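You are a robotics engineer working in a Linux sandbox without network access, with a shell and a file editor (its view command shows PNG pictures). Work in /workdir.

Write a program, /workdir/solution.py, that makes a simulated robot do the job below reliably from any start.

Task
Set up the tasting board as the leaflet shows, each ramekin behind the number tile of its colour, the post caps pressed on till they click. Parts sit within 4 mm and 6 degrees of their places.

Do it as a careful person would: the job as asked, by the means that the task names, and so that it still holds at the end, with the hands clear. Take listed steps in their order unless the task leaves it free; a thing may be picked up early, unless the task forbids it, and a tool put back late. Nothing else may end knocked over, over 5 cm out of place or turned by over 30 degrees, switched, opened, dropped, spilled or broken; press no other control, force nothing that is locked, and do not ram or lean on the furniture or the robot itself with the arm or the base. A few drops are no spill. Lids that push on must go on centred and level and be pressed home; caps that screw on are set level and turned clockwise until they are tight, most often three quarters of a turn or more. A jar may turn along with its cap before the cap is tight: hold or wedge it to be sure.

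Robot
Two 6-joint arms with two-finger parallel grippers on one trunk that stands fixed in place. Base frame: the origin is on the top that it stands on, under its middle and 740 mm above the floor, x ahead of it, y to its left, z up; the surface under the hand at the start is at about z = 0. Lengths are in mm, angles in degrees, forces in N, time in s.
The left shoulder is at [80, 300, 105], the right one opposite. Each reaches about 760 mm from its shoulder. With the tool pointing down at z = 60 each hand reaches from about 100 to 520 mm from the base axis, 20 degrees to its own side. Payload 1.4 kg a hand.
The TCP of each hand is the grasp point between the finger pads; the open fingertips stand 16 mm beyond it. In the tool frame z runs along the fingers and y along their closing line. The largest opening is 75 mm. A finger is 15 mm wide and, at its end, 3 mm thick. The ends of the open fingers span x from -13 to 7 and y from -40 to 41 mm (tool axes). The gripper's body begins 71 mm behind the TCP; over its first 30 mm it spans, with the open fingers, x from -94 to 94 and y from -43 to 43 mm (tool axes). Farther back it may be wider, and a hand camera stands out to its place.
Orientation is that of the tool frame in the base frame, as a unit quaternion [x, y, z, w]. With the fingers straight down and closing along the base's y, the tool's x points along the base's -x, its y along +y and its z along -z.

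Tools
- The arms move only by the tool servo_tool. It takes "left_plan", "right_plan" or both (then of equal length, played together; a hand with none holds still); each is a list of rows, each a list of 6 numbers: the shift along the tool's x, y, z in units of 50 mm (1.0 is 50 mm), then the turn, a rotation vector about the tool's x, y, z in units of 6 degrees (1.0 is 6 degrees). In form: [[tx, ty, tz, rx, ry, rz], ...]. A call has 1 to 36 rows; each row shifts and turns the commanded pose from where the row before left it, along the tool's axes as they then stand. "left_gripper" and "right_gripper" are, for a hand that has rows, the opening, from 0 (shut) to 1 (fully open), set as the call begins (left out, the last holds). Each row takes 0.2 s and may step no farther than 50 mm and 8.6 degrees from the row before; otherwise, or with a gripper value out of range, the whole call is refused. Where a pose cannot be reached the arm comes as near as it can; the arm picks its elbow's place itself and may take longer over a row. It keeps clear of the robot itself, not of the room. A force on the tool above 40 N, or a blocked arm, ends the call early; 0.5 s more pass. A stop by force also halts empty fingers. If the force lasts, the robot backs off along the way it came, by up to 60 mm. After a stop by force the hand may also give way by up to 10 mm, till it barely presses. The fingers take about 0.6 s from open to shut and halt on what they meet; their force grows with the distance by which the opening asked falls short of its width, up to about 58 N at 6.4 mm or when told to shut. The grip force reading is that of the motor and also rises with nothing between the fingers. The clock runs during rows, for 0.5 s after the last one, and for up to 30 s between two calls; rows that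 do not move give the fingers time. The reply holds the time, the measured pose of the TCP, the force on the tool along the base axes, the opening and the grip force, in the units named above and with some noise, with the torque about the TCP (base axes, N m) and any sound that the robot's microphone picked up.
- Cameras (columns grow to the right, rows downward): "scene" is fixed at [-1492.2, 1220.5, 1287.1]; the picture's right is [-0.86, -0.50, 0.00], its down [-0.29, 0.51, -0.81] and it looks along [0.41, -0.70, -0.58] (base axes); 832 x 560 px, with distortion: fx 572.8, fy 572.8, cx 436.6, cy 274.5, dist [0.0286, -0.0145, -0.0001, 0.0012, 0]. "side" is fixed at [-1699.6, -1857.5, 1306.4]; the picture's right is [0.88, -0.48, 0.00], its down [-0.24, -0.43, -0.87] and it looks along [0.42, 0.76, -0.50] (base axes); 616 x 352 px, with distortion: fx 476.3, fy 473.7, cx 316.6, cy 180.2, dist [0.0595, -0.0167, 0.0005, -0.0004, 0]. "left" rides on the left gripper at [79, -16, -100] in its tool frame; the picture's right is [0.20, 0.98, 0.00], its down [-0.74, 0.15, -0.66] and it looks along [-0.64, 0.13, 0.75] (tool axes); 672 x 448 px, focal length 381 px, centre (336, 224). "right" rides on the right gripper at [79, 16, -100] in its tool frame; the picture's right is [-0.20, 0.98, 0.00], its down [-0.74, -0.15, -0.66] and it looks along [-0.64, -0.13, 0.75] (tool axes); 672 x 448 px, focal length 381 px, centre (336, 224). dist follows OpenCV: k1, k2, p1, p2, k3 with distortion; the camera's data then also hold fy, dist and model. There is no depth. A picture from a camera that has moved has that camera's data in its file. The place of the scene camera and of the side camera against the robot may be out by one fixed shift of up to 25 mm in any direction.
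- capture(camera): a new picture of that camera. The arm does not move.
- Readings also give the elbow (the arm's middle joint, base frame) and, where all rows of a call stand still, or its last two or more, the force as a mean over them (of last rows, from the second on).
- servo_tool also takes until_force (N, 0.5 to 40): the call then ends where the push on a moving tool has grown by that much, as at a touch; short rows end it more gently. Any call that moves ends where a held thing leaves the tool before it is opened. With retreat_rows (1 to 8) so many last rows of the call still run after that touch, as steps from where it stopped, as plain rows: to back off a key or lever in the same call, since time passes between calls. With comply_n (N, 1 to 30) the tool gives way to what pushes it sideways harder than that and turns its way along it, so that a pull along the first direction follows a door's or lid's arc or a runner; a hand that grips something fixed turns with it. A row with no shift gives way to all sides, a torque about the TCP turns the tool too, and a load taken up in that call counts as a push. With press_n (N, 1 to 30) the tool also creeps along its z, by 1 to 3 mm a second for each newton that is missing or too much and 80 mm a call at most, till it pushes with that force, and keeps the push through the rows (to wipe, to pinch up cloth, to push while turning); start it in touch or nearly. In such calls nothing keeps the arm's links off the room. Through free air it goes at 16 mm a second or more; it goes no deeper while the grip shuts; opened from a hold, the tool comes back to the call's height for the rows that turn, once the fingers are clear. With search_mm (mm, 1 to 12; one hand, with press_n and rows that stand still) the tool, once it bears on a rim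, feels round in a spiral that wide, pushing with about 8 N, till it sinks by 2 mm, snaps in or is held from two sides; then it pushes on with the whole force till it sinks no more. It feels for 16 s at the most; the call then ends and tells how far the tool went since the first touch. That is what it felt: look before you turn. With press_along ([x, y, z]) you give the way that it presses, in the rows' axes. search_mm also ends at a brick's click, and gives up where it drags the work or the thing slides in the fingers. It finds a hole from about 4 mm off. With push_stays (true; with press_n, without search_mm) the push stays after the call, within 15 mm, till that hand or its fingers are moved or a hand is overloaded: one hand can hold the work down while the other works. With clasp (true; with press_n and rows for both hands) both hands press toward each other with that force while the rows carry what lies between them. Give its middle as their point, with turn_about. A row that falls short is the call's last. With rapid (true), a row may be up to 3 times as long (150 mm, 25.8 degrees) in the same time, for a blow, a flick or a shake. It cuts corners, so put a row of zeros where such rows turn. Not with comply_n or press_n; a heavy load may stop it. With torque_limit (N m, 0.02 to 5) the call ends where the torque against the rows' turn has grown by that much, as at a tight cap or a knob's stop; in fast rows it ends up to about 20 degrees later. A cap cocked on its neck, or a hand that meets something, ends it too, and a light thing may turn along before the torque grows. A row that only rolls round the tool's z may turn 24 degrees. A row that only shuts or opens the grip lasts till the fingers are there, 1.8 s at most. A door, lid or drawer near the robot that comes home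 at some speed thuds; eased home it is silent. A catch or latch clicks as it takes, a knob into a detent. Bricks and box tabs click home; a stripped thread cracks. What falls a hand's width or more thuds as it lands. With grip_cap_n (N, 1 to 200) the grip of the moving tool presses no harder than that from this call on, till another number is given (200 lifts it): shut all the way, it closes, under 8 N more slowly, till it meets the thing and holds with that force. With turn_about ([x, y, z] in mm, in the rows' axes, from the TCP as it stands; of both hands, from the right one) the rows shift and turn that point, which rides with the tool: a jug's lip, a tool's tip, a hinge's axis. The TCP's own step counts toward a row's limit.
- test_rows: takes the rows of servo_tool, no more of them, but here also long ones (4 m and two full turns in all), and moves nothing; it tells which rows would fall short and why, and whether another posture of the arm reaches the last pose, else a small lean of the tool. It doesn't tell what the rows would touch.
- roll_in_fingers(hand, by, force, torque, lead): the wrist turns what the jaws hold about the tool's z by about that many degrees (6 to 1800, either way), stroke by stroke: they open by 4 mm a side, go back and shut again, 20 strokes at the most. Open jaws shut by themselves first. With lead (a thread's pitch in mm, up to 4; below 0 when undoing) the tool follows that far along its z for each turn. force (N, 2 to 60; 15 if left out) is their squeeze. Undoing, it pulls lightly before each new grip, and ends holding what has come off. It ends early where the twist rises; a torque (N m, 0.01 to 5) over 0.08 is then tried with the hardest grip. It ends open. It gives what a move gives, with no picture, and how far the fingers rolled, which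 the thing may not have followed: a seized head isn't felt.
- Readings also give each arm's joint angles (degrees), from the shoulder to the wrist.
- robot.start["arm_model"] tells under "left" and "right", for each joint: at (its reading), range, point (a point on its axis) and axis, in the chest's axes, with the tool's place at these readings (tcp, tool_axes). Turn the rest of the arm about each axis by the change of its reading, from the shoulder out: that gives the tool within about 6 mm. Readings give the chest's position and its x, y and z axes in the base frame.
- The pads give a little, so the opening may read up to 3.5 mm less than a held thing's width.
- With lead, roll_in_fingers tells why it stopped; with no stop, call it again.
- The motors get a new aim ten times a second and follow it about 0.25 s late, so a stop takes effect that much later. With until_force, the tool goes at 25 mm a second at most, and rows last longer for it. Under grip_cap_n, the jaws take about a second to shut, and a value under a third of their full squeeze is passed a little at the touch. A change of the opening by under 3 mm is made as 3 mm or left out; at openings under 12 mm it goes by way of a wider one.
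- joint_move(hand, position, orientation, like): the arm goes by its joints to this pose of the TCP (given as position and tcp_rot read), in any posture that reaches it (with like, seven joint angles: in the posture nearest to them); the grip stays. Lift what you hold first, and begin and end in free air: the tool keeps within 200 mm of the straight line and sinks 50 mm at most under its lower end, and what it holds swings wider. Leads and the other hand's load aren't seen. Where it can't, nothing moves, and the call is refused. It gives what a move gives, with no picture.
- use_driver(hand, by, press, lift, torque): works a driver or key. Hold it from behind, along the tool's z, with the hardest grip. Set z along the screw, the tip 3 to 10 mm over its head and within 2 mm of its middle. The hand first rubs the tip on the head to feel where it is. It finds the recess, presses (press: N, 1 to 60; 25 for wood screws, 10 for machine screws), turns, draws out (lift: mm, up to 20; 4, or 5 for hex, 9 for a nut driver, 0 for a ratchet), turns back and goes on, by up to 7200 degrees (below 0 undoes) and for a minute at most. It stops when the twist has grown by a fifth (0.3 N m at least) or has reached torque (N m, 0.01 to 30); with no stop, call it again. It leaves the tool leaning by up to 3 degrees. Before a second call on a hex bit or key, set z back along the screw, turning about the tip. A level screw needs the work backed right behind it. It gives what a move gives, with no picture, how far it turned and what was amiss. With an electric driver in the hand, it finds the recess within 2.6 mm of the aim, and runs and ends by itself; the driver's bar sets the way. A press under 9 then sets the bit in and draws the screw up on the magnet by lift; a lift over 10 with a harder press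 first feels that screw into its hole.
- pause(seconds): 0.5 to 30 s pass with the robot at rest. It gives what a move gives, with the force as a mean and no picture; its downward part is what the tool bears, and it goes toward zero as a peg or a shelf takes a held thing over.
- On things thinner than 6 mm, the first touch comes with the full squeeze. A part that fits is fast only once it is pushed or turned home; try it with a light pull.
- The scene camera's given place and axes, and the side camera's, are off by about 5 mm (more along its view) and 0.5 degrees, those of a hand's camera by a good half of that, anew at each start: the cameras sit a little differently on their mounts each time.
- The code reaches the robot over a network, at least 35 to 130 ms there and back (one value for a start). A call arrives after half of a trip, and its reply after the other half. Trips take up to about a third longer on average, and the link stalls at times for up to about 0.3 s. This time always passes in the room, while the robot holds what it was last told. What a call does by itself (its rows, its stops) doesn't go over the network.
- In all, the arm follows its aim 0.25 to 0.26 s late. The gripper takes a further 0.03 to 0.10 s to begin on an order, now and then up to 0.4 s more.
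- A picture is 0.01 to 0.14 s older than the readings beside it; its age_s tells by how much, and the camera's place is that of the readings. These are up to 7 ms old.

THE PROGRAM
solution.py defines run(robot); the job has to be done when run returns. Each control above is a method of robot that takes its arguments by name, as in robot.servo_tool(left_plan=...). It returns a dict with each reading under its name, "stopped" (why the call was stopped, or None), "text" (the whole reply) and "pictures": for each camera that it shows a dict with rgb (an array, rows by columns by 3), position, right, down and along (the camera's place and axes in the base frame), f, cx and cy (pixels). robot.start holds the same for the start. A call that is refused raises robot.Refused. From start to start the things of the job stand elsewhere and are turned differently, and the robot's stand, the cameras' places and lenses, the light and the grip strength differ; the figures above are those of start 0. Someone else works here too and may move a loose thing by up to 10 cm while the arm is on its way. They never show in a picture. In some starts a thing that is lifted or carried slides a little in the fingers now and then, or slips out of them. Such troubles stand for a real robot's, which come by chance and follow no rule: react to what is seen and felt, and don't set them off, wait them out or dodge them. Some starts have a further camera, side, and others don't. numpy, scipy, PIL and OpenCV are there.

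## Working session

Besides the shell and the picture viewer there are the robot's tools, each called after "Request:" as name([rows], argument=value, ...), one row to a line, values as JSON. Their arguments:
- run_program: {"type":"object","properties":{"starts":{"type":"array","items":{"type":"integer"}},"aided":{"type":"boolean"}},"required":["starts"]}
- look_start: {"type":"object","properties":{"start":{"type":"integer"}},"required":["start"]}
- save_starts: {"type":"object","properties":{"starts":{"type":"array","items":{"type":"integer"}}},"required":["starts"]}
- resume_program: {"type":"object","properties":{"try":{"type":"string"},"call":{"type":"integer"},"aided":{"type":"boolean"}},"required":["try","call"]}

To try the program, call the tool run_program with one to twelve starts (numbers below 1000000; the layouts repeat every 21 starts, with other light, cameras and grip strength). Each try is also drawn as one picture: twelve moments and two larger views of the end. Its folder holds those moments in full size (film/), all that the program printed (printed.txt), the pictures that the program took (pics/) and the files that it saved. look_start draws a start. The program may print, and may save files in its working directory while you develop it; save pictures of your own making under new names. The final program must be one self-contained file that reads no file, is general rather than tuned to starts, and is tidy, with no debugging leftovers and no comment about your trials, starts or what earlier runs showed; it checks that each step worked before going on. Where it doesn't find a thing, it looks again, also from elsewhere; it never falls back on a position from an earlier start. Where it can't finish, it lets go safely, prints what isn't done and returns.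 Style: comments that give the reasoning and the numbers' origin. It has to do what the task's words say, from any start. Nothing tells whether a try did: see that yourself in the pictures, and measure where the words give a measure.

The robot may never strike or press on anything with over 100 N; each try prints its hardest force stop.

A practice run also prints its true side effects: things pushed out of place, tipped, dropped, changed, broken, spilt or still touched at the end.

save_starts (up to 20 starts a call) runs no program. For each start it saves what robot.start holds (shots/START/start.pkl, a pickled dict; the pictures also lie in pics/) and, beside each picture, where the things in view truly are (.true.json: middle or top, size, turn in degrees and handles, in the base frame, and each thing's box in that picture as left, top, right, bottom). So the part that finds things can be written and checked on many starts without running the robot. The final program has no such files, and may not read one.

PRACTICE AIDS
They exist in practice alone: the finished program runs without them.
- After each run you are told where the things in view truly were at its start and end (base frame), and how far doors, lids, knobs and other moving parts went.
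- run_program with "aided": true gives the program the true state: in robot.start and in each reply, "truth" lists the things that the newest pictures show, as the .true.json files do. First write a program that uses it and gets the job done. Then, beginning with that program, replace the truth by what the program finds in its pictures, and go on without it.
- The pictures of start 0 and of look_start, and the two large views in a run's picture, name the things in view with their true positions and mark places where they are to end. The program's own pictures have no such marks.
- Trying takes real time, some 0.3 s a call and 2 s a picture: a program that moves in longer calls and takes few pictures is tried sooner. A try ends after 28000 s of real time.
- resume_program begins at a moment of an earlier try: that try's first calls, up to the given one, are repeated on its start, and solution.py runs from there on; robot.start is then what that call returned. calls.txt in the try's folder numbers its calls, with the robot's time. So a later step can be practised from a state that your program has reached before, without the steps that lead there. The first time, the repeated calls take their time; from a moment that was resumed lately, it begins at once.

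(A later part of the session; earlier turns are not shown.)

```bash
cd /workdir && sed -n 371,720p src/h_job.py
```

```text
        world, goal, out = self.world, self.goal(part, place), []
        guides = [t for t in world.all("rail" if part.kind == "spoon" else "post") if t.seat and place.T[2, 3] + gate > 80]
        for mark in apply(raised(goal, gate), AIMS[part.kind][0]):
            guide = min(guides, key=lambda t: np.linalg.norm(world.where(t)[:3, 3] - mark), default=None)
            out.append(apply(world.where(guide) @ inv(self.goal(guide, guide.seat)), mark) - mark if guide else 0 * mark)
        return (np.array(out) @ goal[:3, :3]).clip(-2.5, 2.5) * [1, 1, 0]

    def landing(self, hand, part, place, height, joints, bias=0):
        """The posture, changed in those joints alone, that puts the part at that height over its
        place; by how much its key points then miss their marks, and how many degrees it is askew."""
        q, keys = hand.true(), np.array(AIMS[part.kind][0], float)
        goal = raised(self.goal(part, place), height)
        marks = apply(goal, keys + bias)
        for _ in range(4):
            T = hand.fk(q) @ part.T
            points, askew = apply(T, keys), rotvec(goal[:3, :3] @ T[:3, :3].T) * [1, 1, 0.3]
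            J = np.array([hand.chain.jacobian(q, p) for p in points])
            A, b = [J[:, 2].mean(0)], [(marks - points)[:, 2].mean()]
            if len(joints) > 1:  # a degree of tilt counts as much as a tenth of a millimetre
                A += [*J[:, :2].reshape(-1, 6), *(hand.chain.screws(q)[3:] * [[6], [6], [1.8]])]
                b += [*(marks - points)[:, :2].ravel(), *(6 * askew)]
            q[joints] += np.linalg.lstsq(np.array(A)[:, joints], b, rcond=None)[0]
        return q, np.abs(marks - points)[:, :2].max(), np.linalg.norm(askew) / DEG

    def hover(self, hand, part, place, gate):
        """Raises the shoulder till the part is clear of the gate. It moves in jerks of up to a degree."""
        for _ in range(3):
            if self.height(part, place) < gate + 2.5 + (part.kind == "rail"):
                self.move(hand, [self.landing(hand, part, place, gate + 1, [1])[0] - [0, 0.8 * DEG, 0, 0, 0, 0]], mm=5)

    def aim(self, hand, part, place, gate, bias, fine):
        """Aims the hovering part with the wrist, whose joints move most smoothly, and with the whole
        arm only if it would end askew. Every move lands about 0.7 mm off by chance, so it is
        repeated till the readings show a lucky one."""
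        lean = AIMS[part.kind][2]
        for ease in np.linspace(1, 2, 9):
            self.hover(hand, part, place, gate)
            _, miss, askew = self.landing(hand, part, place, gate, [1], bias)
            if miss < fine * ease and askew < (lean + 0.2) * ease:
                return
            q, _, askew = self.landing(hand, part, place, gate, [1, 3, 4, 5], bias)
            q[1] = hand.true()[1]
            if askew > lean * ease or self.height(part, place) > gate + 16:
                q = self.landing(hand, part, place, gate + 1, list(range(6)), bias)[0] - [0, 0.8 * DEG, 0, 0, 0, 0]
                self.slide(hand, hand.fk(q), mm=12)
            else:
                self.move(hand, [q])

    def peck(self, hand, part, place, gate):
        """Lowers the part through a gate with the shoulder alone, as each further joint would add
        its own jerk. The arm is so soft that a miss only rests the part on the rim, with about
        4 N, which bends it by 1 to 3 mm more than the readings show. Tells if it went in."""
        depth = 12 if part.kind == "rail" else 8
        self.move(hand, [self.landing(hand, part, place, gate - depth, [1])[0]], mm=2.5, free=False)
        if 1.8 < gate - self.height(part, place) < 5.5:
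            self.move(hand, [self.landing(hand, part, place, gate - depth - 3, [1])[0]], mm=2.5, free=False)
        if part.kind == "rail" and gate - self.height(part, place) > 4.5:  # one end may hang, turning it in the fingers
            self.jolted(hand, part, place)
            self.look(hand)
        return self.clicked or gate - self.height(part, place) > 4.5

    def thread(self, hand, part, place, gate):
        """Gets the held part through a gate. After misses the aim is scattered, as widely as the
        pictures leave open and in a widening spiral, and every few tries it is taken anew."""
        world, (keys, fine, _) = self.world, AIMS[part.kind]
        for attempt in range(18):
            if abs(hand.width - part.grip.reading) > 3:
                raise Trouble(f"the {part.kind} has turned in the fingers")
            if attempt % 3 == 0:
                self.aim(hand, part, place, gate, 0, 2)
                self.jolted(hand, part, place)
                self.sight(hand, part)
                if part.kind != "ramekin" or attempt:
                    self.watch(hand, part, place, gate)
                if place.parent.misses > 1:
                    raise Trouble(f"the {place.parent.kind} isn't where it was")
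            H = world.between(place.parent, part)[1]
            x = world.rng.multivariate_normal(np.zeros(6), H @ world.P @ H.T, check_valid="ignore") * (attempt > 1)
            bias = turn(2, 2.4 * attempt)[0] * 0.09 * attempt + (x[:3] + np.cross(x[3:], keys)) * [1, 1, 0]
            bias += self.sway(part, place, gate)
            bias -= unit(keys) * (bias * unit(keys)).sum(1).mean()  # the part can't stretch
            self.aim(hand, part, place, gate, bias, fine)
            if self.peck(hand, part, place, gate):
                return
        raise Trouble(f"the {part.kind} doesn't go in")

    def jolted(self, hand, part, place):
        """After a touch, the arm may have bent unseen, and the part and its place may have shifted."""
        self.world.P[hand.slots[18:], hand.slots[18:]] += (0.1 * DEG) ** 2
        self.world.loosen(part, 0.03 * self.slack(part))
        if place.parent:
            self.world.loosen(place.parent, 0.003 * self.slack(place.parent))

    def sight(self, hand, part):
        """Looks at the held part. If it isn't seen, it may have swung about the pads, or slid along them."""
        world, match = self.world, self.look(hand).get(part)
        if match and not match.good:
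            before, pads = world.save(), pose([0, 0, 8])
            swings = raised([pads] * 2, [0, 10])[:, None] @ pose(R=turn(1, np.arange(-60, 61, 10) * DEG)) @ inv(pads)
            found, sought = world.choose(part, swings.reshape(-1, 4, 4) @ part.T, doubt(2, 3, 2, 3), self.views[-1:])
            if found < max(25, 0.68 * sought):
                world.restore(before)

    def stance(self, hand, part, place):
        """How awkward it is to put the part there as it is held, and its pose there."""
        part.grip.tool = inv(part.T)
        costs, tools = stances(Space(self.world, hand, other=False, fence=False), part, self.pose(place), place.rise, [part.grip])
        return costs[0], tools[0] @ part.T

    def bring(self, hand, part, place):
        """Carries the held part to a place and through its gates."""
        world = self.world
        self.draw_out(hand, part)
        cost, like = self.stance(hand, part, place)
        if np.isinf(cost):
            raise Trouble(f"the {part.kind} can't be put there as it is held")
        self.travel(hand, hand.ik(raised(like, place.rise) @ inv(part.T)), 0, self.last_postures(hand, part, like))
        world.loosen(part, 0.1 * self.slack(part))
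        self.sight(hand, part)
        if place.parent and place.parent.misses:
            place.parent.misses = 2
            raise Trouble(f"the {place.parent.kind} isn't where it was")
        self.inside = place
        for gate in place.gates:
            self.thread(hand, part, place, gate)

    def put(self, hand, part, place):
        world = self.world
        self.tried[part, place] += 1
        if not (part.kind == "spoon" and self.sits(part, place, 25)):  # such a spoon is turned where it stands
            self.bring(hand, part, place)
        if self.height(part, place) > 3 or part.kind != "cap":
            self.slide(hand, raised(self.goal(part, place), -1) @ inv(part.T), mm=4, free=False)
        self.play(hand, "push", apply(world.where(part), part.shape.centre), 4)
        if place in self.steps["cap"]:
            self.press(hand, part, place)
        elif self.height(part, place) > 1.5:
            self.play(hand, "push", apply(world.where(part), part.shape.centre), 9)
        self.play(hand, "ease", 0.5)
        self.jolted(hand, part, place)
        self.look(hand)
        if place.gates and self.height(part, place) > 3:
            if not self.clicked:
                raise Trouble(f"the {part.kind} doesn't go all the way down")
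            self.play(hand, "push", world.where(part)[:3, 3], 9)  # the rail and the post have come up with the cap
            self.play(hand, "ease", 1)
        if place in self.steps["cap"] and not self.clicked:
            print("A cap is down and has been pressed hard, but no click was heard.")
        self.leave(hand, part, place)

    def leave(self, hand, part, place):
        """Lets go of a part that has got to a place, and sees whether it stays there."""
        self.world.attach(part, place.parent)
        self.inside, part.misses, part.gauged = None, 0, False
        if place in self.steps[part.kind]:
            part.T, part.seat = inv(self.board.T) @ self.goal(part, place), place
        else:
            self.world.loosen(part, self.slack(part))
        self.let_go(hand, part, part.grip.opening)
        part.lost = tipped(place.T)
        self.look(hand)
        part.misses *= 2  # if it isn't seen now, it is looked for at once

    def press(self, hand, part, place):
        """Leans ever harder on a cap till it clicks. If it doesn't, the fingertips may have come
        down on the rail, so they take it anew higher up."""
        for attempt in range(2):
            if attempt and not self.clicked:
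                self.play(hand, "ease")
                self.world.attach(part, self.board)
                self.play(hand, "grip", part.grip.opening)
                self.slide(hand, raised(self.world.where(hand), 4))
                self.play(hand, "grip", 0, part.grip.force)
                self.world.attach(part, hand)
            for newtons in (9, 14, 19, 24, 28, 32):
                if not self.clicked and self.height(part, place) < 5:
                    self.play(hand, "push", self.world.where(part)[:3, 3], newtons)

    def locked(self, thing):
        """Once a cap has clicked, it holds the rail and the posts, and none of them may be lifted."""
        return thing.seat and thing.kind in ("post", "rail", "cap") and any(cap.seat for cap in self.world.all("cap"))

    def unload(self, hand, part):
        """Gets a part out of the hand after a mishap: to where it was going if that is worth
        another try, else back to where it came from, else to any safe place."""
        self.draw_out(hand, part)
        self.refresh()
        self.world.loosen(part, self.slack(part))
        self.sight(hand, part)
        self.gauge(part) if part.kind == "spoon" else self.inspect(part)
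        for place in [self.target, self.origin] + self.stops(part):
            if self.tried[part, place] < 3 and self.vacant(place, part) and np.isfinite(self.stance(hand, part, place)[0]):
                return self.put(hand, part, place)
        self.set_down(hand, part)

    def set_down(self, hand, part):
        """The last resort: takes a part, however it is held, over a free spot of the table and lowers it."""
        world, space = self.world, Space(self.world, hand, other=False)
        self.draw_out(hand, part)
        tool = raised(world.where(hand), 25 - apply(world.where(part), part.shape.corners)[:, 2].min())
        spots = world.rng.uniform([180, -330, 0], [420, 330, 0], (300, 3)) - hand.chain.base
        swing = np.arctan2(spots[:, 1], spots[:, 0]) - hand.true()[0]
        Q = hand.ik(pose(hand.chain.base + spots + [0, 0, tool[2, 3]], turn(2, swing) @ tool[:3, :3]))
        Q = Q[hand.room(Q) > 8]
        self.travel(hand, Q[space.clearance(Q, reach=40).argmax()])
        self.lower(hand, part)

    def lower(self, hand, part):
        """Lowers a part onto whatever is under it and lets it go; how it ends up is yet to be seen."""
        world = self.world
        Q = hand.ik(raised([world.where(hand)] * 100, -2.0 * np.arange(100)))
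        Q = Q[np.logical_and.accumulate(hand.room(Q) > 2)]
        free = np.logical_and.accumulate(Space(world, hand, fence=False).clearance(Q) > -3).sum()
        try:
            self.slide(hand, raised(world.where(hand), -2.0 * free), mm=6, free=False)
        finally:
            world.attach(part, None)
            part.lost, self.inside = True, None
            self.let_go(hand, part, part.grip.opening)

    def refresh(self):
        """Finds whatever has fallen, or has been missed in two looks running."""
        for thing in self.world.things:
            if thing.lost:
                self.seek(thing, [])
            elif thing.misses > 1 and thing.seat in (None, self.target) and not (thing.line()[-1].parent or self.locked(thing)):
                self.regain(thing)

    def recover(self):
        """Brings the job back to where the hands are empty and all things are accounted for."""
        for hand in self.hands:
            part = self.world.load(hand)
            if part and part.kind == "cap" and self.clicked:
                self.leave(hand, part, self.target)
                continue
            if part:  # a stop halts the fingers, so only shutting them anew tells if they still hold it
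                self.play(hand, "grip", 0, part.grip.force)
                part.grip.reading = hand.width
            if part and hand.width < 2:
                self.world.attach(part, None)
                part.lost, self.inside = True, None
                self.slide(hand, raised(self.world.where(hand), 15))
            elif part:
                self.unload(hand, part)
        self.refresh()

    def check_spoons(self):
        """Nothing keeps a spoon from turning in its hole, so each is measured before it is taken and
        after it is let go. Over 3 degrees off it is put right; with each try a little more will do."""
        def askew(spoon):
            return spoon.seat and not self.sits(spoon, spoon.seat, min(5, 3 + self.tried[spoon, "turn"] / 2))

        for spoon in self.world.all("spoon"):
            if not spoon.gauged or askew(spoon):
                self.gauge(spoon)
            if askew(spoon):
                spoon.seat = None
                self.tried[spoon, "turn"] += 1

    def check_colours(self, kind):
        """Two parts that have both been moved may have been taken for each other, and one that has
        fallen may be upside down. So the finished row is looked over."""
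        parts, views = self.world.all(kind), []
        points = np.vstack([apply(self.world.where(part), TOPS[kind]) for part in parts])
        self.show(points, points.mean(0), views)
        self.tell_colours(parts, views)
        for part in parts:
            if part.fallen:
                self.tell_ends(part)
                part.fallen = not part.seat

    @contextmanager
    def guarded(self):
        """Notes a mishap and goes on. A pose beyond the arm's length gives a ValueError."""
        try:
            yield
        except (Trouble, ValueError) as trouble:
            self.troubles.append(str(trouble))

    def step(self, kind):
        """Carries parts till all of the kind are in place, and tells if they are."""
        patience = len(self.troubles) + 15
        for _ in range(50):
            with self.guarded():
                self.recover()
                if kind == "spoon":
                    self.check_spoons()
                if kind in TOPS and all(part.seat for part in self.world.all(kind)):
                    self.check_colours(kind)
                carry = self.plan(kind)
                if carry is None:
                    return True
                hand, part, grip, self.target = carry
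                self.tried[part, self.target] = 0
                self.take(hand, part, grip)
                self.put(hand, part, self.target)
            if len(self.troubles) >= patience:
                break
        return False

    def review(self):
        """Looks once more at every part on the board, and tells if all are as they should be."""
        parts = [thing for thing in self.world.things if thing.seat]
        for part in parts:
            part.misses, part.gauged = 1, False
        self.check_spoons()
        for part in parts:
            if part.misses and self.inspect(part, 3)[0] < 0.35 and not self.locked(part):
                self.seek(part, self.views[-3:])
            if part.seat and not self.sits(part, part.seat):
                self.inspect(part)
                part.seat = part.seat if self.sits(part, part.seat) or self.locked(part) else None
        return all(part.seat for part in parts)

    def work(self):
        self.survey()
        self.steps = self.places()
        for _ in range(5):
            with self.guarded():
                if not all(self.step(kind) for kind in self.steps) or self.review():
                    break

    def finish(self):
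        """Leaves the hands empty and clear of everything, and tells what isn't done."""
        why = self.troubles[-1:]
        for hand in sorted(self.hands, key=lambda hand: not self.world.load(hand)):
            for rid in (self.set_down, self.set_down, self.lower, self.lower):
                with self.guarded():
                    if self.world.load(hand):
                        rid(hand, self.world.load(hand))
                    self.make_room(hand)
                    break
        done = Counter(t.kind for t in self.world.things if t.seat and self.sits(t, t.seat))
        left = {kind: len(places) - done[kind] for kind, places in self.steps.items()}
        if left and not any(left.values()):
            print("The tasting board is set up.")
        else:
            print("Not in place: " + (", ".join(f"{kind} x {n}" for kind, n in left.items() if n) or "every part"), *why, sep="; ")


def run(robot):
    job = Job(robot)
    with job.guarded():
        job.work()
    job.finish()
```

```bash
cd /workdir && cat src/b_arm.py src/head.txt; cat dev/harness.py; cat dev/t37.py dev/t68.py; cat solution.py; cat dev/par.sh dev/ed.py
```

```text
from a_geom import *


# ---------------------------------------------------------------- driving a soft arm

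class Arm:
    """Drives one arm in joint space through servo_tool's rows and makes up for joint friction.

    A joint only follows once its command leads it by a certain angle. After every free move a small
    Kalman filter learns that lead for either direction, and how far the robot's command has crept
    from the aim that is kept here. At rest the command goes back to the middle between the two
    leads, so that the joint neither moves nor pushes."""

    STIFFNESS = np.array([80, 80, 80, 10, 10, 10.0])  # N m per radian, from force against sag
    # How much the middle of the two leads and half their distance vary from place to place, and the
    # latter from arm to arm; from the scatter of the joints' readings after free moves.
    STRAY = np.outer([0.1, 0.07, 0.08], [1, 1.8, 2.3, 2.1, 1.3, 1.3]) * DEG

    def __init__(self, robot, hand, hear):
        self.robot, self.hand, self.hear = robot, hand, hear
        self.chain = Chain(robot.start, hand)
        self.learnt, self.P = np.zeros((3, 6)), np.diag(np.append(self.STRAY, np.zeros(6)) ** 2)
        self.read(robot.start)
        self.aim, self.stopped, self.tense = self.q.copy(), None, False

    def read(self, reply):
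        R = Rotation.from_quat(reply[self.hand + "_tcp_rot"]).as_matrix()
        self.q = self.chain.fit(pose(reply[self.hand + "_position"], R), reply[self.hand + "_joint angles"])
        self.width = reply[self.hand + "_gripper_width"]
        if reply.get("stopped"):  # a stop puts both arms' commands on their tools
            self.aim = self.q.copy()
            self.creep(3)

    def creep(self, mm):
        """Allows that the command has got so much farther from the aim, and a degree for each 12 mm."""
        A = adjoint(self.chain.fk(self.q)) * np.repeat([mm, mm * DEG / 12], 3)
        self.P[18:, 18:] += A @ A.T

    def forget(self, step):
        """What was learnt of one place counts the less, the farther the joints go from it."""
        keep = np.append(np.exp(-step / np.radians([[5], [20]]) - step.max() / (50 * DEG)), np.ones(12))
        self.learnt *= keep[:18].reshape(3, 6)
        self.P = self.P * np.outer(keep, keep) + np.diag(np.append(self.STRAY, np.zeros(6)) ** 2 * (1 - keep ** 2))

    def learn(self, ways, short):
        """Takes in by how much the joints that went those ways have fallen short."""
        to_joints, moved = np.linalg.inv(self.chain.screws(self.q)), ways != 0
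        H = np.hstack([np.eye(6), np.diag(ways), np.diag(ways), to_joints])[moved]
        gain = self.P @ H.T @ np.linalg.inv(H @ self.P @ H.T + np.diag(self.STRAY[1, moved] ** 2))
        change = gain @ short[moved]
        self.P -= gain @ H @ self.P
        self.learnt += change[:18].reshape(3, 6)
        self.aim = self.aim - to_joints @ change[18:]

    def lead(self, q, way):
        """How far the command must lead each joint to move it down (-1) or up (+1), or to hold
        it (0). The shoulder's friction grows with its load."""
        friction = np.array([0.44, 0.34 + 0.15 * abs(self.chain.weight(q)[1]), 1.05, 1.3, 1.0, 0.95]) * DEG
        return self.learnt[0] + way * (friction + self.learnt[1:].sum(0))

    def send(self, aims, **more):
        """Plays commanded joint angles, one row each."""
        for batch in np.array_split(aims, 1 + (len(aims) - 1) // 36):
            T = self.chain.fk(np.vstack([self.aim, batch]))
            rows = offset(T[:-1], T[1:]) / np.repeat([50, 6 * DEG], 3)
            reply = self.robot.servo_tool(**{self.hand + "_plan": rows.tolist()}, **more)
            self.aim, self.stopped = batch[-1], reply["stopped"]
            self.hear(reply)
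            self.creep(0.25)
            if not self.stopped and "out of reach" in reply["text"]:  # a row that falls short shifts all later ones
                self.aim, self.stopped = self.q + self.lead(self.q, 0), "out of reach"
                self.creep(8)
            if self.stopped:
                break

    def rows(self, aims, mm):
        """Splits the way through the commanded joint angles into rows of at most mm and 7 degrees."""
        out, last = [], self.aim
        for aim in np.clip(aims, self.chain.limits[:, 0] + DEG, self.chain.limits[:, 1] - DEG):
            T = self.chain.fk(np.linspace(last, aim, 7))
            shift, swing = 6 * np.linalg.norm(offset(T[:-1], T[1:]).reshape(6, 2, 3), axis=2).max(0)
            size = max(shift / mm, swing / (7 * DEG), np.abs(aim - last).max() / (min(7, mm / 4) * DEG))
            out += list(np.linspace(last, aim, int(size) + 2)[1:])
            last = aim
        return np.array(out)

    def follow(self, path, mm=32, free=True):
        """Moves the joint readings through path. A move that may end in touch with something
        is not free: it teaches nothing about friction, and its push stays."""
        aims, at, ways, since = [], self.q.copy(), np.zeros(6), self.q.copy()
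        self.forget(np.abs(path[-1] - self.q))
        for q in path:
            way = np.where(np.abs(q - at) > 0.01 * DEG, np.sign(q - at), ways)
            since = np.where(way != ways, at, since)
            if not aims:  # take up most of the slack first, so that all joints set off together
                aims.append(self.aim + 0.8 * (at + self.lead(at, way) - self.aim) * np.abs(way))
            aims.append(np.where(way, q + self.lead(q, way), self.aim))
            at, ways = q, way
        self.send(self.rows(aims + [aims[-1]] * 2 + [np.where(ways, at + self.lead(at, 0), self.aim)] * free, mm))
        self.tense = not free
        if free and not self.stopped:
            self.learn(ways, at - self.q)

    def ease(self, down=0.0):
        """Takes the push out of the joints, but for that share of the friction in shoulder and elbow."""
        if self.tense:
            self.tense = False
            self.send(self.rows([self.q + self.lead(self.q, np.array([0, down, down, 0, 0, 0]))], 10))

    def push(self, point, newtons):
        """Leans on what lies under that point of the hand, with a force straight down."""
        give = self.chain.jacobian(self.q, point)[2] * -newtons / 1000 / self.STIFFNESS
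        aim = self.q + give + self.lead(self.q, np.sign(give) * [0, 1, 1, 0, 0, 0])
        self.tense = True
        self.send(self.rows([aim] * 3, 4))

    def grip(self, mm, force=200):
        """Sets the opening, and waits the second that the fingers may take."""
        self.send(np.tile(self.aim, (5, 1)), grip_cap_n=force,
                  **{self.hand + "_gripper": float(np.clip(mm / 75, 0, 1))})
"""Sets up the tasting board in the leaflet's order: ramekins, posts, rail, caps, spoons, tiles.

The holes leave about half a millimetre of play, while the arms' readings are off by degrees. So
everything is measured with the two hand cameras, by fitting each thing's known edges to their
pictures, and one Kalman filter ties those fits to the arms' errors. While one hand puts a part in,
the other watches from the side.
"""
from collections import Counter
from contextlib import contextmanager
from copy import copy
from functools import cached_property
from heapq import heappop, heappush

import cv2
import numpy as np
from scipy.sparse.csgraph import shortest_path
from scipy.optimize import linear_sum_assignment
from scipy.spatial import ConvexHull, KDTree
from scipy.spatial.transform import Rotation
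import sys,os,time,pickle,json,traceback
sys.path[:0]=['/workdir/dev',os.environ.get('SRC','/workdir/src')]
import h_job
from h_job import *
np.set_printoptions(precision=2,suppress=True,linewidth=200)
F=None;DEPTH=[0];R=None
def log(*a):
    F.write('%3d %s'%(R.n,'  '*DEPTH[0])+' '.join(str(x) for x in a)+'\n');F.flush()
class Proxy:
    def __init__(s,robot): s.r=robot;s.start=robot.start;s.Refused=robot.Refused;s.n=0;s.last=robot.start;s.wait=0;s.pics=0;s.rec('start',{},robot.start)
    def rec(s,n,k,r):
        if isinstance(r,dict): r={**r,'pictures':{h:{**p,'rgb':cv2.imencode('.png',np.asarray(p['rgb']))[1]} for h,p in (r.get('pictures') or {}).items() if h in HANDS}}
        if CFG.get('rec',1):
            with open('rec.pkl','ab') as f: pickle.dump((n,k,r),f)
    def __getattr__(s,n):
        def call(**k):
            t=time.time()
            try: r=getattr(s.r,n)(**k)
            except s.Refused as e: s.rec(n,k,str(e));raise
            s.rec(n,k,r);s.wait+=time.time()-t;s.n+=1;s.last={**s.last,**r};s.pics+=n=='capture'
            if s.last['t']>CFG.get('tmax',2600): raise RuntimeError('dev cutoff')
            if n!='capture':
                ex=[l for l in r['text'].split('\n') if l and not (l.startswith(('t:','left_','right_','chest','stops so far')) or 'joints allow' in l)]
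                if ex or r['stopped']: log('TEXT',r['stopped'],ex)
            return r
        return call
def name(a):
    if isinstance(a,Hand): return a.name
    if isinstance(a,Thing): return a.kind+('' if a.colour is None else str(a.colour))
    if isinstance(a,Place): return 'at%s'%a.T[:3,3].round()
    if isinstance(a,Grip): return 'grip(w%d%s p%d)'%(a.width,'L'*a.low,np.arccos(np.clip(-a.tool[2,2],-1,1))/DEG)
    if isinstance(a,(int,float,str)): return str(round(a,2) if isinstance(a,float) else a)
    return ''
def e6(e): return '[%.2f %.2f %.2f | %.2f %.2f %.2f]'%(*e[:3],*(e[3:]/DEG))
def overlay(J,view,res,path):
    k=2;im=cv2.resize((np.clip(view.rgb/255.,0,1)**.75*255).astype(np.uint8)[:,:,::-1],None,fx=k,fy=k,interpolation=cv2.INTER_CUBIC)
    for t,m in res.items():
        if hasattr(m,'marks'):
            for u,h in zip((m.marks[0]+.5)*k-.5,m.marks[1]):
                cv2.circle(im,tuple(int(a) for a in np.round(u*8)),8,((0,255,0) if m.good else (255,255,0)) if h else (0,0,255),-1,cv2.LINE_AA,3)
    cv2.imwrite(path,im[::-1,::-1],[cv2.IMWRITE_JPEG_QUALITY,85])
TN={'board':'tasting board','rail':'spoon rail','ramekin':'tasting ramekin','cap':'post cap','tile':'number tile','post':'rail post','spoon':'tasting spoon'}
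def truths():
    t=R.last.get('truth') or []
    return t.get('things',[]) if isinstance(t,dict) else t
class Dev(Job):
    focus=None
    def play(s,hand,action,*a,**k):
        q0=hand.arm.q.copy();aim0=hand.arm.aim.copy();l0=hand.arm.learnt.copy();sent=[];send=hand.arm.send
        def spy(aims,**m): sent.append(np.array(aims));return send(aims,**m)
        hand.arm.send=spy
        try: super().play(hand,action,*a,**k)
        finally:
            A=hand.arm;x='';del A.send
            with open('moves.pkl','ab') as f: pickle.dump(dict(n=R.n,hand=hand.name,action=action,a=a,k=k,q0=q0,aim0=aim0,learnt=l0,sent=sent,q=A.q,stopped=A.stopped,load=getattr(s.world.load(hand),'kind',None),reply={u:v for u,v in R.last.items() if u.startswith(hand.name) or u=='t'}),f)
            if action=='follow': x='n%d dq%s err%s'%(len(a[0]),(a[0][-1]-q0)/DEG,(A.q-a[0][-1])/DEG)
            if action=='grip': x='%s -> %.1f'%(a,A.width)
            if action=='push': x='%s dq%s'%(a[1],(A.q-q0)/DEG)
            if CFG.get('moves',1): log(hand.name[0],action,x,'F',np.round(R.last.get(hand.name+'_ft_force',[0])).astype(int),s.state())
    def state(s):
        if not s.focus: return ''
        part,place=s.focus
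        return 'E'+e6(s.error(part,place))
    def look(s,hand):
        res=super().look(hand);view=s.views[-1]
        sg=''
        if s.focus: sg='sig%s'%np.sqrt(s.blur(*s.focus)[0].diagonal())
        log('LOOK',hand.name[0],' '.join('%s:%d/%d%s%s'%(name(t).replace(' stand','S'),m.found,m.sought,'' if m.good else '!','~'*m.strayed+('(s%d)'%m.surprise if m.surprise>15 else '')) for t,m in res.items() if m.sought>8),s.state(),sg)
        if CFG.get('ov',1): overlay(s,view,res,'ov/%03d.jpg'%R.n)
        T=truths()
        if T and s.focus:
            part=s.focus[0];B=[t for t in T if t['name']==TN['board']];c=apply(s.world.where(part),part.shape.centre)
            P=sorted([t for t in T if t['name']==TN[part.kind]],key=lambda t:np.linalg.norm(t['centre']-c))
            if B: s.B=B[0]
            if P and hasattr(s,'B'):
                TB=flat(*s.B['centre'][:2],0,s.B['yaw']*DEG)
                log('  truth in board',apply(inv(TB),P[0]['centre']),'yaw',P[0]['yaw']-s.B['yaw'],'est',apply(inv(s.board.T),c))
        return res
    @contextmanager
    def guarded(s):
        with Job.guarded(s):
            try: yield
            except (Trouble,ValueError) as v:
                log('MISHAP',v)
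                if not isinstance(v,Trouble): log(''.join(traceback.format_exception(v)))
                raise
    def dump(s,tag=''):
        for v in s.views: v.cache.clear()
        s.robot=None
        for h in s.hands: h.arm.robot=None
        keep=[(t,t.shape) for t in s.world.things if t.kind in SHAPES],s.views
        for t,_ in keep[0]: t.shape=None
        s.views=s.views[-(10 if tag else 3):]
        pickle.dump(s,open('ck/%03d%s.pkl'%(R.n,tag),'wb'));s.link();s.views=keep[1]
        for t,sh in keep[0]: t.shape=sh
    def true_of(s,part):
        c=apply(s.world.where(part),part.shape.centre)
        P=sorted([t for t in truths() if t['name']==TN[part.kind]],key=lambda t:np.linalg.norm(t['centre']-c))
        for t in truths():
            if t['name']==TN['board']: s.B=t
        if P and hasattr(s,'B'):
            TB=flat(*s.B['centre'][:2],0,s.B['yaw']*DEG);T=inv(s.board.T)@s.world.where(part)
            log('  TRUE',part.kind,apply(inv(TB),P[0]['centre']),'yaw %.1f'%(P[0]['yaw']-s.B['yaw']),'tilt',P[0].get('tilt'),'est',apply(inv(s.board.T),c),'%.1f'%(heading(T)/DEG),'axis',T[:3,2])
    def gauge(s,spoon):
        super().gauge(spoon);s.true_of(spoon)
    def tell_colours(s,things,views):
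        a=[t.colour for t in things];super().tell_colours(things,views);b=[t.colour for t in things]
        if None not in a and a!=b: log('MISHAP COLOURS',a,b)
    def topness(s,*a):
        r=super().topness(*a);log('topness',r);return r
    def seek(s,part,views):
        try: super().seek(part,views)
        finally: s.dump('s');s.true_of(part);log('  at',apply(s.world.where(part),part.shape.centre),'axis',s.world.where(part)[:3,2])
    def travel(s,hand,goal,*a,**k):
        part=s.world.load(hand)
        if part and s.tried['drop',part.kind]<CFG.get('drops',{}).get(part.kind,0) and RNG.random()<(.5 if TURNS[part.kind]!=9 and len(s.steps[part.kind])>2 else .8):
            s.dropping=hand
        try: return super().travel(hand,goal,*a,**k)
        finally: s.dropping=None
    def move(s,hand,path,**k):
        if getattr(s,'dropping',None) is hand:
            s.dropping=None;part=s.world.load(hand);s.tried['drop',part.kind]+=1
            A=hand.arm;send=A.send;n=RNG.integers(4,12)
            def early(aims,**m):
                del A.send;A.send(aims[:min(n,len(aims)-1)]);A.send(aims[min(n,len(aims)-1):][:3],**{hand.name+'_gripper':min(1,(hand.width+6)/75)});A.send(np.tile(A.aim,(2,1)))
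                raise Trouble('DEVDROP')
            A.send=early;A.follow(hand.readings(path),**k)
        return super().move(hand,path,**k)
    def step(s,kind):
        ok=super().step(kind)
        while not ok and CFG.get('drops') and kind in('ramekin','cap','spoon','tile'):
            bad=[t for t in s.world.things if t.kind in SLANTS and not t.parent and(t.lost or t.T[2,2]<.97)]
            if not bad: break
            log('GIVEUP',name(bad[0]));bad[0].kind='junk';bad[0].misses=0
            if bad[0].lost: bad[0].lost=False;bad[0].shape=None
            ok=super().step(kind)
        return ok
    def regain(s,thing):
        if thing.kind=='junk': thing.misses=0
        else: super().regain(thing)
    def put(s,hand,part,place):
        s.focus=(part,place)
        try: return super().put(hand,part,place)
        finally: s.focus=None
    def plan(s,kind):
        if CFG.get('ck',1): s.dump()
        log('==== PLAN',kind,'t=%.0f real=%.0f wait=%.0f pics=%d'%(R.last['t'],time.time()-T0,R.wait,R.pics))
        return super().plan(kind)
    def link(s):
        s.robot=R
        for h in s.hands: h.arm.robot=R
def wrap(n):
    f=getattr(Dev,n)
    def g(s,*a,**k):
        log(n,*[x for x in map(name,a) if x]);DEPTH[0]+=1
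        try: r=f(s,*a,**k)
        except Trouble as e:
            if not hasattr(e,'told'): e.told=1;log('TROUBLE',e)
            raise
        finally: DEPTH[0]-=1
        if n in('peck','locate','inspect','review'): log(n,'->',(round(r[1],2),r[0][:3,3]) if n=='locate' else round(r[0],2) if n=='inspect' else r)
        return r
    setattr(Dev,n,g)
for n in('take','put','peck','watch','let_go','travel','make_room','regain','find','locate','press','seek','unload','set_down','inspect','review','finish','gauge','lower','lodged','tell_ends','check_colours'):
    if hasattr(Dev,n): wrap(n)
def main(robot,**cfg):
    global F,R,CFG,T0,RNG,JOB
    RNG=np.random.default_rng(int(abs(robot.start['left_position'][0])*10)+cfg.get('seed',0))
    CFG=cfg;T0=time.time();R=Proxy(robot);F=open('log.txt','w')
    for d in('ov','ck','src'): os.makedirs(d,exist_ok=True)
    for p in os.listdir('/workdir/src'):
        if p.endswith('.py'): open('src/'+p,'w').write(open('/workdir/src/'+p).read())
    try:
        if cfg.get('resume'):
            J=pickle.load(open(cfg['resume'],'rb'));J.link();R.n=int(os.path.basename(cfg['resume'])[:-4])
            for t in J.world.things: t.shape=SHAPES.get(t.kind)
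        else: J=JOB=Dev(R)
        if cfg.get('script'): cfg['script'](J)
        else:
            with J.guarded(): J.work()
            J.finish()
            for t in J.world.things:
                if t.seat: log('FINAL',name(t),e6(J.error(t,t.seat)))
    except Exception: log(traceback.format_exc());print(traceback.format_exc()[-100:])
    log('END t=%.0f real=%.0f wait=%.0f pics=%d'%(R.last['t'],time.time()-T0,R.wait,R.pics))
import sys,pickle
sys.path[:0]=['/workdir/dev','/workdir/src']
import harness
from harness import *
def loadck(p):
    J=pickle.load(open('/workdir/runs/'+p,'rb'));J.__class__=Job
    for t in J.world.things: t.shape=SHAPES.get(t.kind,t.shape);t.gauged=getattr(t,'gauged',False);t.fallen=False
    J.troubles=[]
    return J
if __name__=='__main__':
    J=loadck(sys.argv[1]);W=J.world;kind=sys.argv[2]
    parts=W.all(kind)
    print('board',J.board.T[:3,3],heading(J.board.T)/DEG)
    for p in [J.home(t) for t in parts]+J.places()[kind]:
        T=J.pose(p);print(T[:3,3],heading(T)/DEG)
        for h in J.hands:
            c=stances(Space(W,h,parts,other=False,fence=False),parts[0],T,p.rise,GRIPS[kind])[0]
            print('  ',h.name[0],' '.join('%4.1f'%x if np.isfinite(x) else '   -' for x in c))
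    for h in J.hands: print(h.error(h.now)/DEG)
from t37 import *
import f_plan
def best_gap(J,part,extra_open=0):
    W=J.world;T=W.where(part)
    grips=GRIPS[part.kind]+(rescues(part,T) if tipped(T) else [])
    for hand in J.hands:
        space=Space(W,hand,[part],other=False,fence=False)
        turns=TURNS[part.kind] or 24
        tools = T @ pose(R=turn(2, np.arange(turns)[:, None] * 2 * np.pi / turns)) @ [grip.tool for grip in grips]
        away = backed(tools, apply(T, part.shape.corners)[:, 2].max())
        down = raised(tools, [4 * grip.low for grip in grips])
        Q = hand.ik(np.array([down, (tools + away) / 2, away, raised(tools, 6), raised(tools, 12)]))
        room=hand.room(Q).min(0);able=(room>5)&(tools[...,2,2]<-.32)
        op=np.broadcast_to([g.opening+extra_open for g in grips],able.shape)
        if able.any():
            G=np.array([space.clearance(q[able],op[able],8) for q in Q]);k=G.min(0).argmax()
            print('  ',hand.name,'able',able.sum(),'best gaps',G[:,k],grips[np.nonzero(able)[1][k]].name)
        else: print('  ',hand.name,'unreachable; best room',room.max(), (hand.room(Q[0])).max())
for c in sys.argv[1:]:
    s,n,kind=c.split('/');J=loadck('%s/ck/%s.pkl'%(s,n))
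    for p in J.world.all(kind):
        if not p.parent:
            print(c,apply(inv(J.board.T)@J.world.where(p),p.shape.centre),(inv(J.board.T)@J.world.where(p))[:3,2],apply(J.world.where(p),p.shape.centre));best_gap(J,p);best_gap(J,p,-6)
import sys; sys.path[:0]=['/workdir/dev','/workdir/src']
import harness
def run(robot):
    harness.main(robot,tmax=3500,drops=dict(ramekin=2,rail=3))
#!/bin/bash
export OMP_NUM_THREADS=1
(python3 $1 0 2 4 6 8 10 12 14 16 18 20 > /tmp/a.txt 2>&1 & python3 $1 1 3 5 7 9 11 13 15 17 19 > /tmp/b.txt 2>&1; wait); cat /tmp/a.txt /tmp/b.txt
def sub(f,a,b):
    f='/workdir/'+f;s=open(f).read(); assert s.count(a)==1,(f,s.count(a),a); open(f,'w').write(s.replace(a,b))
def between(f,a,b,new):
    """replace from the start of a up to (not including) b"""
    f='/workdir/'+f;s=open(f).read(); assert s.count(a)==1,(f,s.count(a),a); i=s.index(a); j=s.index(b,i+1) if b else len(s); open(f,'w').write(s[:i]+new+s[j:])
```

```bash
cd /workdir && for f in t70 t71 t72 t73 t52; do echo "== $f"; cat dev/$f.py; done; ls runs | tail -20; df -h . | tail -1
```

```text
== t70
# dataset of seeks: checkpoint, kind, index of part, number of views, truth per view
from t37 import *
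from t69 import recs
import glob,re
out=[]
for r in sorted(glob.glob('/workdir/runs/02[36]_*')):
    r=os.path.basename(r);L=open('/workdir/runs/%s/log.txt'%r).read().split('\n')
    seeks=[];a=None
    for l in L:
        m=re.match(r' *(\d+) +seek ([a-z]+)',l)
        if m: a=(int(m[1]),m[2])
        m=re.match(r' *(\d+) +at \[(.*?)\] axis',l)
        if m and a: seeks.append((*a,int(m[1]),np.array(m[2].split(),float)));a=None
    n=-1;B=None;caps={}
    for call,k,rep in recs(r):
        if isinstance(rep,str): continue
        n+=1
        T=rep.get('truth') or [];T=T.get('things',[]) if isinstance(T,dict) else T
        for t in T:
            if t['name']=='tasting board': B=flat(*t['centre'][:2],0,t['yaw']*DEG)
        if call=='capture' and B is not None: caps[n]=[(t['name'],apply(inv(B),t['centre']),t.get('tilt')) for t in T]
    for a,kind,b,c in seeks:
        if not os.path.exists('/workdir/runs/%s/ck/%03ds.pkl'%(r,b)) or kind=='junk': continue
        J=loadck('%s/ck/%03ds.pkl'%(r,b));W=J.world;P=W.all(kind)
        i=int(np.argmin([np.linalg.norm(apply(W.where(p),p.shape.centre)-c) for p in P]))
        others=[apply(inv(J.board.T)@W.where(p),p.shape.centre) for p in P+[t for t in W.all('junk') if t.shape] if p is not P[i]]
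        tr=[]
        for n in sorted(caps):
            if a<n<=b:
                x=[(p,t) for nm,p,t in caps[n] if nm==TN[kind] and all(np.linalg.norm(p-o)>12 for o in others)]
                tr.append(x)
        out.append(dict(r=r,a=a,b=b,kind=kind,i=i,tr=tr))
    print(r,len(seeks),end='; ',flush=True)
pickle.dump(out,open('/workdir/data/seeks.pkl','wb'))
print(Counter(o['kind'] for o in out))
== t71
from t37 import *
D=pickle.load(open('/workdir/data/seeks.pkl','rb'));rng=np.random.default_rng(0);res=[]
for k,o in enumerate(D):
    if o['r']=='023_start38' and o['kind']=='cap' or o['kind'] in('rail',) or not o['tr'] or (o['kind'] in('ramekin','tile') and k%2): continue
    off=np.random.default_rng(k).uniform(-60,60,2)
    for m in sorted({1,min(3,len(o['tr']))}):
        J=loadck('%s/ck/%03ds.pkl'%(o['r'],o['b']));W=J.world;p=W.all(o['kind'])[o['i']]
        views=J.views[-len(o['tr']):][:m];al=[x[0][0] for x in o['tr'] if x]
        c=apply(J.board.T,al[-1]) if al else apply(W.where(p),p.shape.centre)
        W.attach(p,None);t0=time.time()
        T,share=J.locate(p,views,c[:2]+off+[[-130,-130],[130,130]],[-np.pi,np.pi],rests(p),0.1)
        e=apply(T,p.shape.centre);ok=bool(al) and np.linalg.norm(e-c)<22
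        res.append((k,o['kind'],m,any(o['tr'][:m]),ok,share,apply(inv(J.board.T),e),time.time()-t0))
    pickle.dump(res,open('/workdir/data/seek_res%s.pkl'%os.environ['V'],'wb'))
== t72
import pickle,sys,numpy as np
S={"ramekin": 0.6, "cap": 0.85,"spoon": 0.55}
R={v:pickle.load(open('/workdir/data/seek_res%s.pkl'%v,'rb')) for v in sys.argv[1:]};n=min(map(len,R.values()))
for kind in('ramekin','post','cap','spoon','tile'):
  for m in(1,3):
    for v,res in R.items():
        r=[x for x in res[:n] if x[1]==kind and (x[2]>1)==(m>1)];s=S.get(kind,.68)
        if r: print(kind,'m',m,'V',v,'n',len(r),'vis',sum(x[3] for x in r),'best-is-right',sum(x[4] for x in r),'accepted right',sum(x[4] and x[5]>s for x in r),'wrong',sum(not x[4] and x[5]>s for x in r),'right',np.percentile([x[5] for x in r if x[4]] or [0],[10,50]).round(2),'wrong',np.percentile([x[5] for x in r if not x[4]] or [0],[50,90,100]).round(2),'t %.1f'%np.mean([x[7] for x in r]))
== t73
from t37 import *
np.set_printoptions(precision=0)
D=pickle.load(open('/workdir/data/seeks.pkl','rb'));R=[pickle.load(open('/workdir/data/seek_res%s.pkl'%v,'rb')) for v in sys.argv[2:]]
for xs in zip(*R):
    k,kind,m=xs[0][:3];o=D[k]
    if kind!=sys.argv[1]: continue
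    J=loadck('%s/ck/%03ds.pkl'%(o['r'],o['b']));W=J.world;p=W.all(kind)[o['i']];al=[x[0] for x in o['tr'] if x]
    c=al[-1][0] if al else apply(inv(J.board.T)@W.where(p),p.shape.centre)
    print(k,o['r'][1:3],o['r'][9:],o['b'],'m%d'%m,c,'T%s'%al[-1][1] if al else 'lost' if p.lost else '',*['| %.2f %s'%(x[5],'ok' if np.linalg.norm(x[6]-c)<22 else x[6]) for x in xs])
== t52
from fake import *
import os
def setup(n,kind,seed,how):
    rng=np.random.default_rng(seed*100+n);J=loadjob(n);J.__class__=Fake;J.out='';J.calls=J.looks=0;W=J.world
    for k in J.steps:
        if k==kind: break
        for t,p in zip(sorted(W.all(k),key=lambda t:t.colour or 0),J.steps[k]): t.parent,t.T,t.seat=J.board,p.T,p
    part=rng.choice(W.all(kind));goal=rng.choice([p for p in J.steps[kind] if p.colour==part.colour]);a,b=W.where(part)[:3,3],J.pose(goal)[:3,3]
    S=Solids(W.placed([part]))
    while 1:
        c=a+(b-a)*rng.random()+rng.normal(0,25,3);on=(abs(apply(inv(J.board.T),c))[:2]<[174,70]).all()
        T=flat(*c[:2],24*on,rng.uniform(0,7))@(pose([0,0,LYING[kind][0]])@laid(part,pose(R=turn(0,rng.choice([-1,1])*1.57))) if how=='lie' else grounded(part,pose(R=turn(1,np.pi/2))) if how=='edge' else pose([0,0,2*part.shape.centre[2]],turn(0,np.pi)))
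        if S.gaps(part.shape,raised(T,1.5)[None],5)[0]>0: break
    part.parent,part.T=None,T
    return J,part,'%s %s %d at %s%s yaw %d'%(kind,how,n,c[:2].round(),'B'*int(on),np.arctan2(T[1,2],T[0,2])/DEG)
if __name__=='__main__':
  for n in map(int,sys.argv[1:]):
    for kind,how in eval(os.environ['K']):
        J,part,d=setup(n,kind,1,how);t0=time.time()
        for i in range(5):
            if J.world.where(part)[2,2]>.98 and not isinstance(part.parent,Hand): break
            with J.guarded():
                J.recover();hand,p,grip,J.target=J.plan(kind);J.take(hand,p,grip);J.put(hand,p,J.target);J.recover();J.out+='F'*bool(p.seat)
            if J.out.count('no way is')>1: break
        if 'no way is' in J.out:
            W=J.world;T=W.where(part);G=GRIPS[kind]+rescues(part,T);n_=lambda wo:sum(np.isfinite(stances(Space(W,h,[part]+wo,other=False,fence=False),part,T,12,G)[0]).sum() for h in J.hands)
            near=[(t,Solids([(t,s,U)]).gaps(part.shape,raised(T,6)[None],99)[0]) for t,s,U in W.placed([part])]
            J.out=J.out.split('!!')[0]+' NOWAY takes %d free %d near '%(n_([]),n_([t for t,g in near]))+' '.join('%s:%d'%(t.kind,g) for t,g in sorted(near,key=lambda a:a[1])[:3] if g<40)
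        print(d,J.out.replace('no way is found to get every','NOWAY')[:100],'%.0fs'%(time.time()-t0),flush=True)
026_start48
026_start50
026_start51
026_start53
026_start56
026_start59
026_start62
027_start52
028_start54
028_start55
028_start57
028_start58
028_start60
028_start61
028_start63
028_start64
028_start65
028_start66
028_start70
028_start73
/dev/vda        252G   15G   67G  18% /
```

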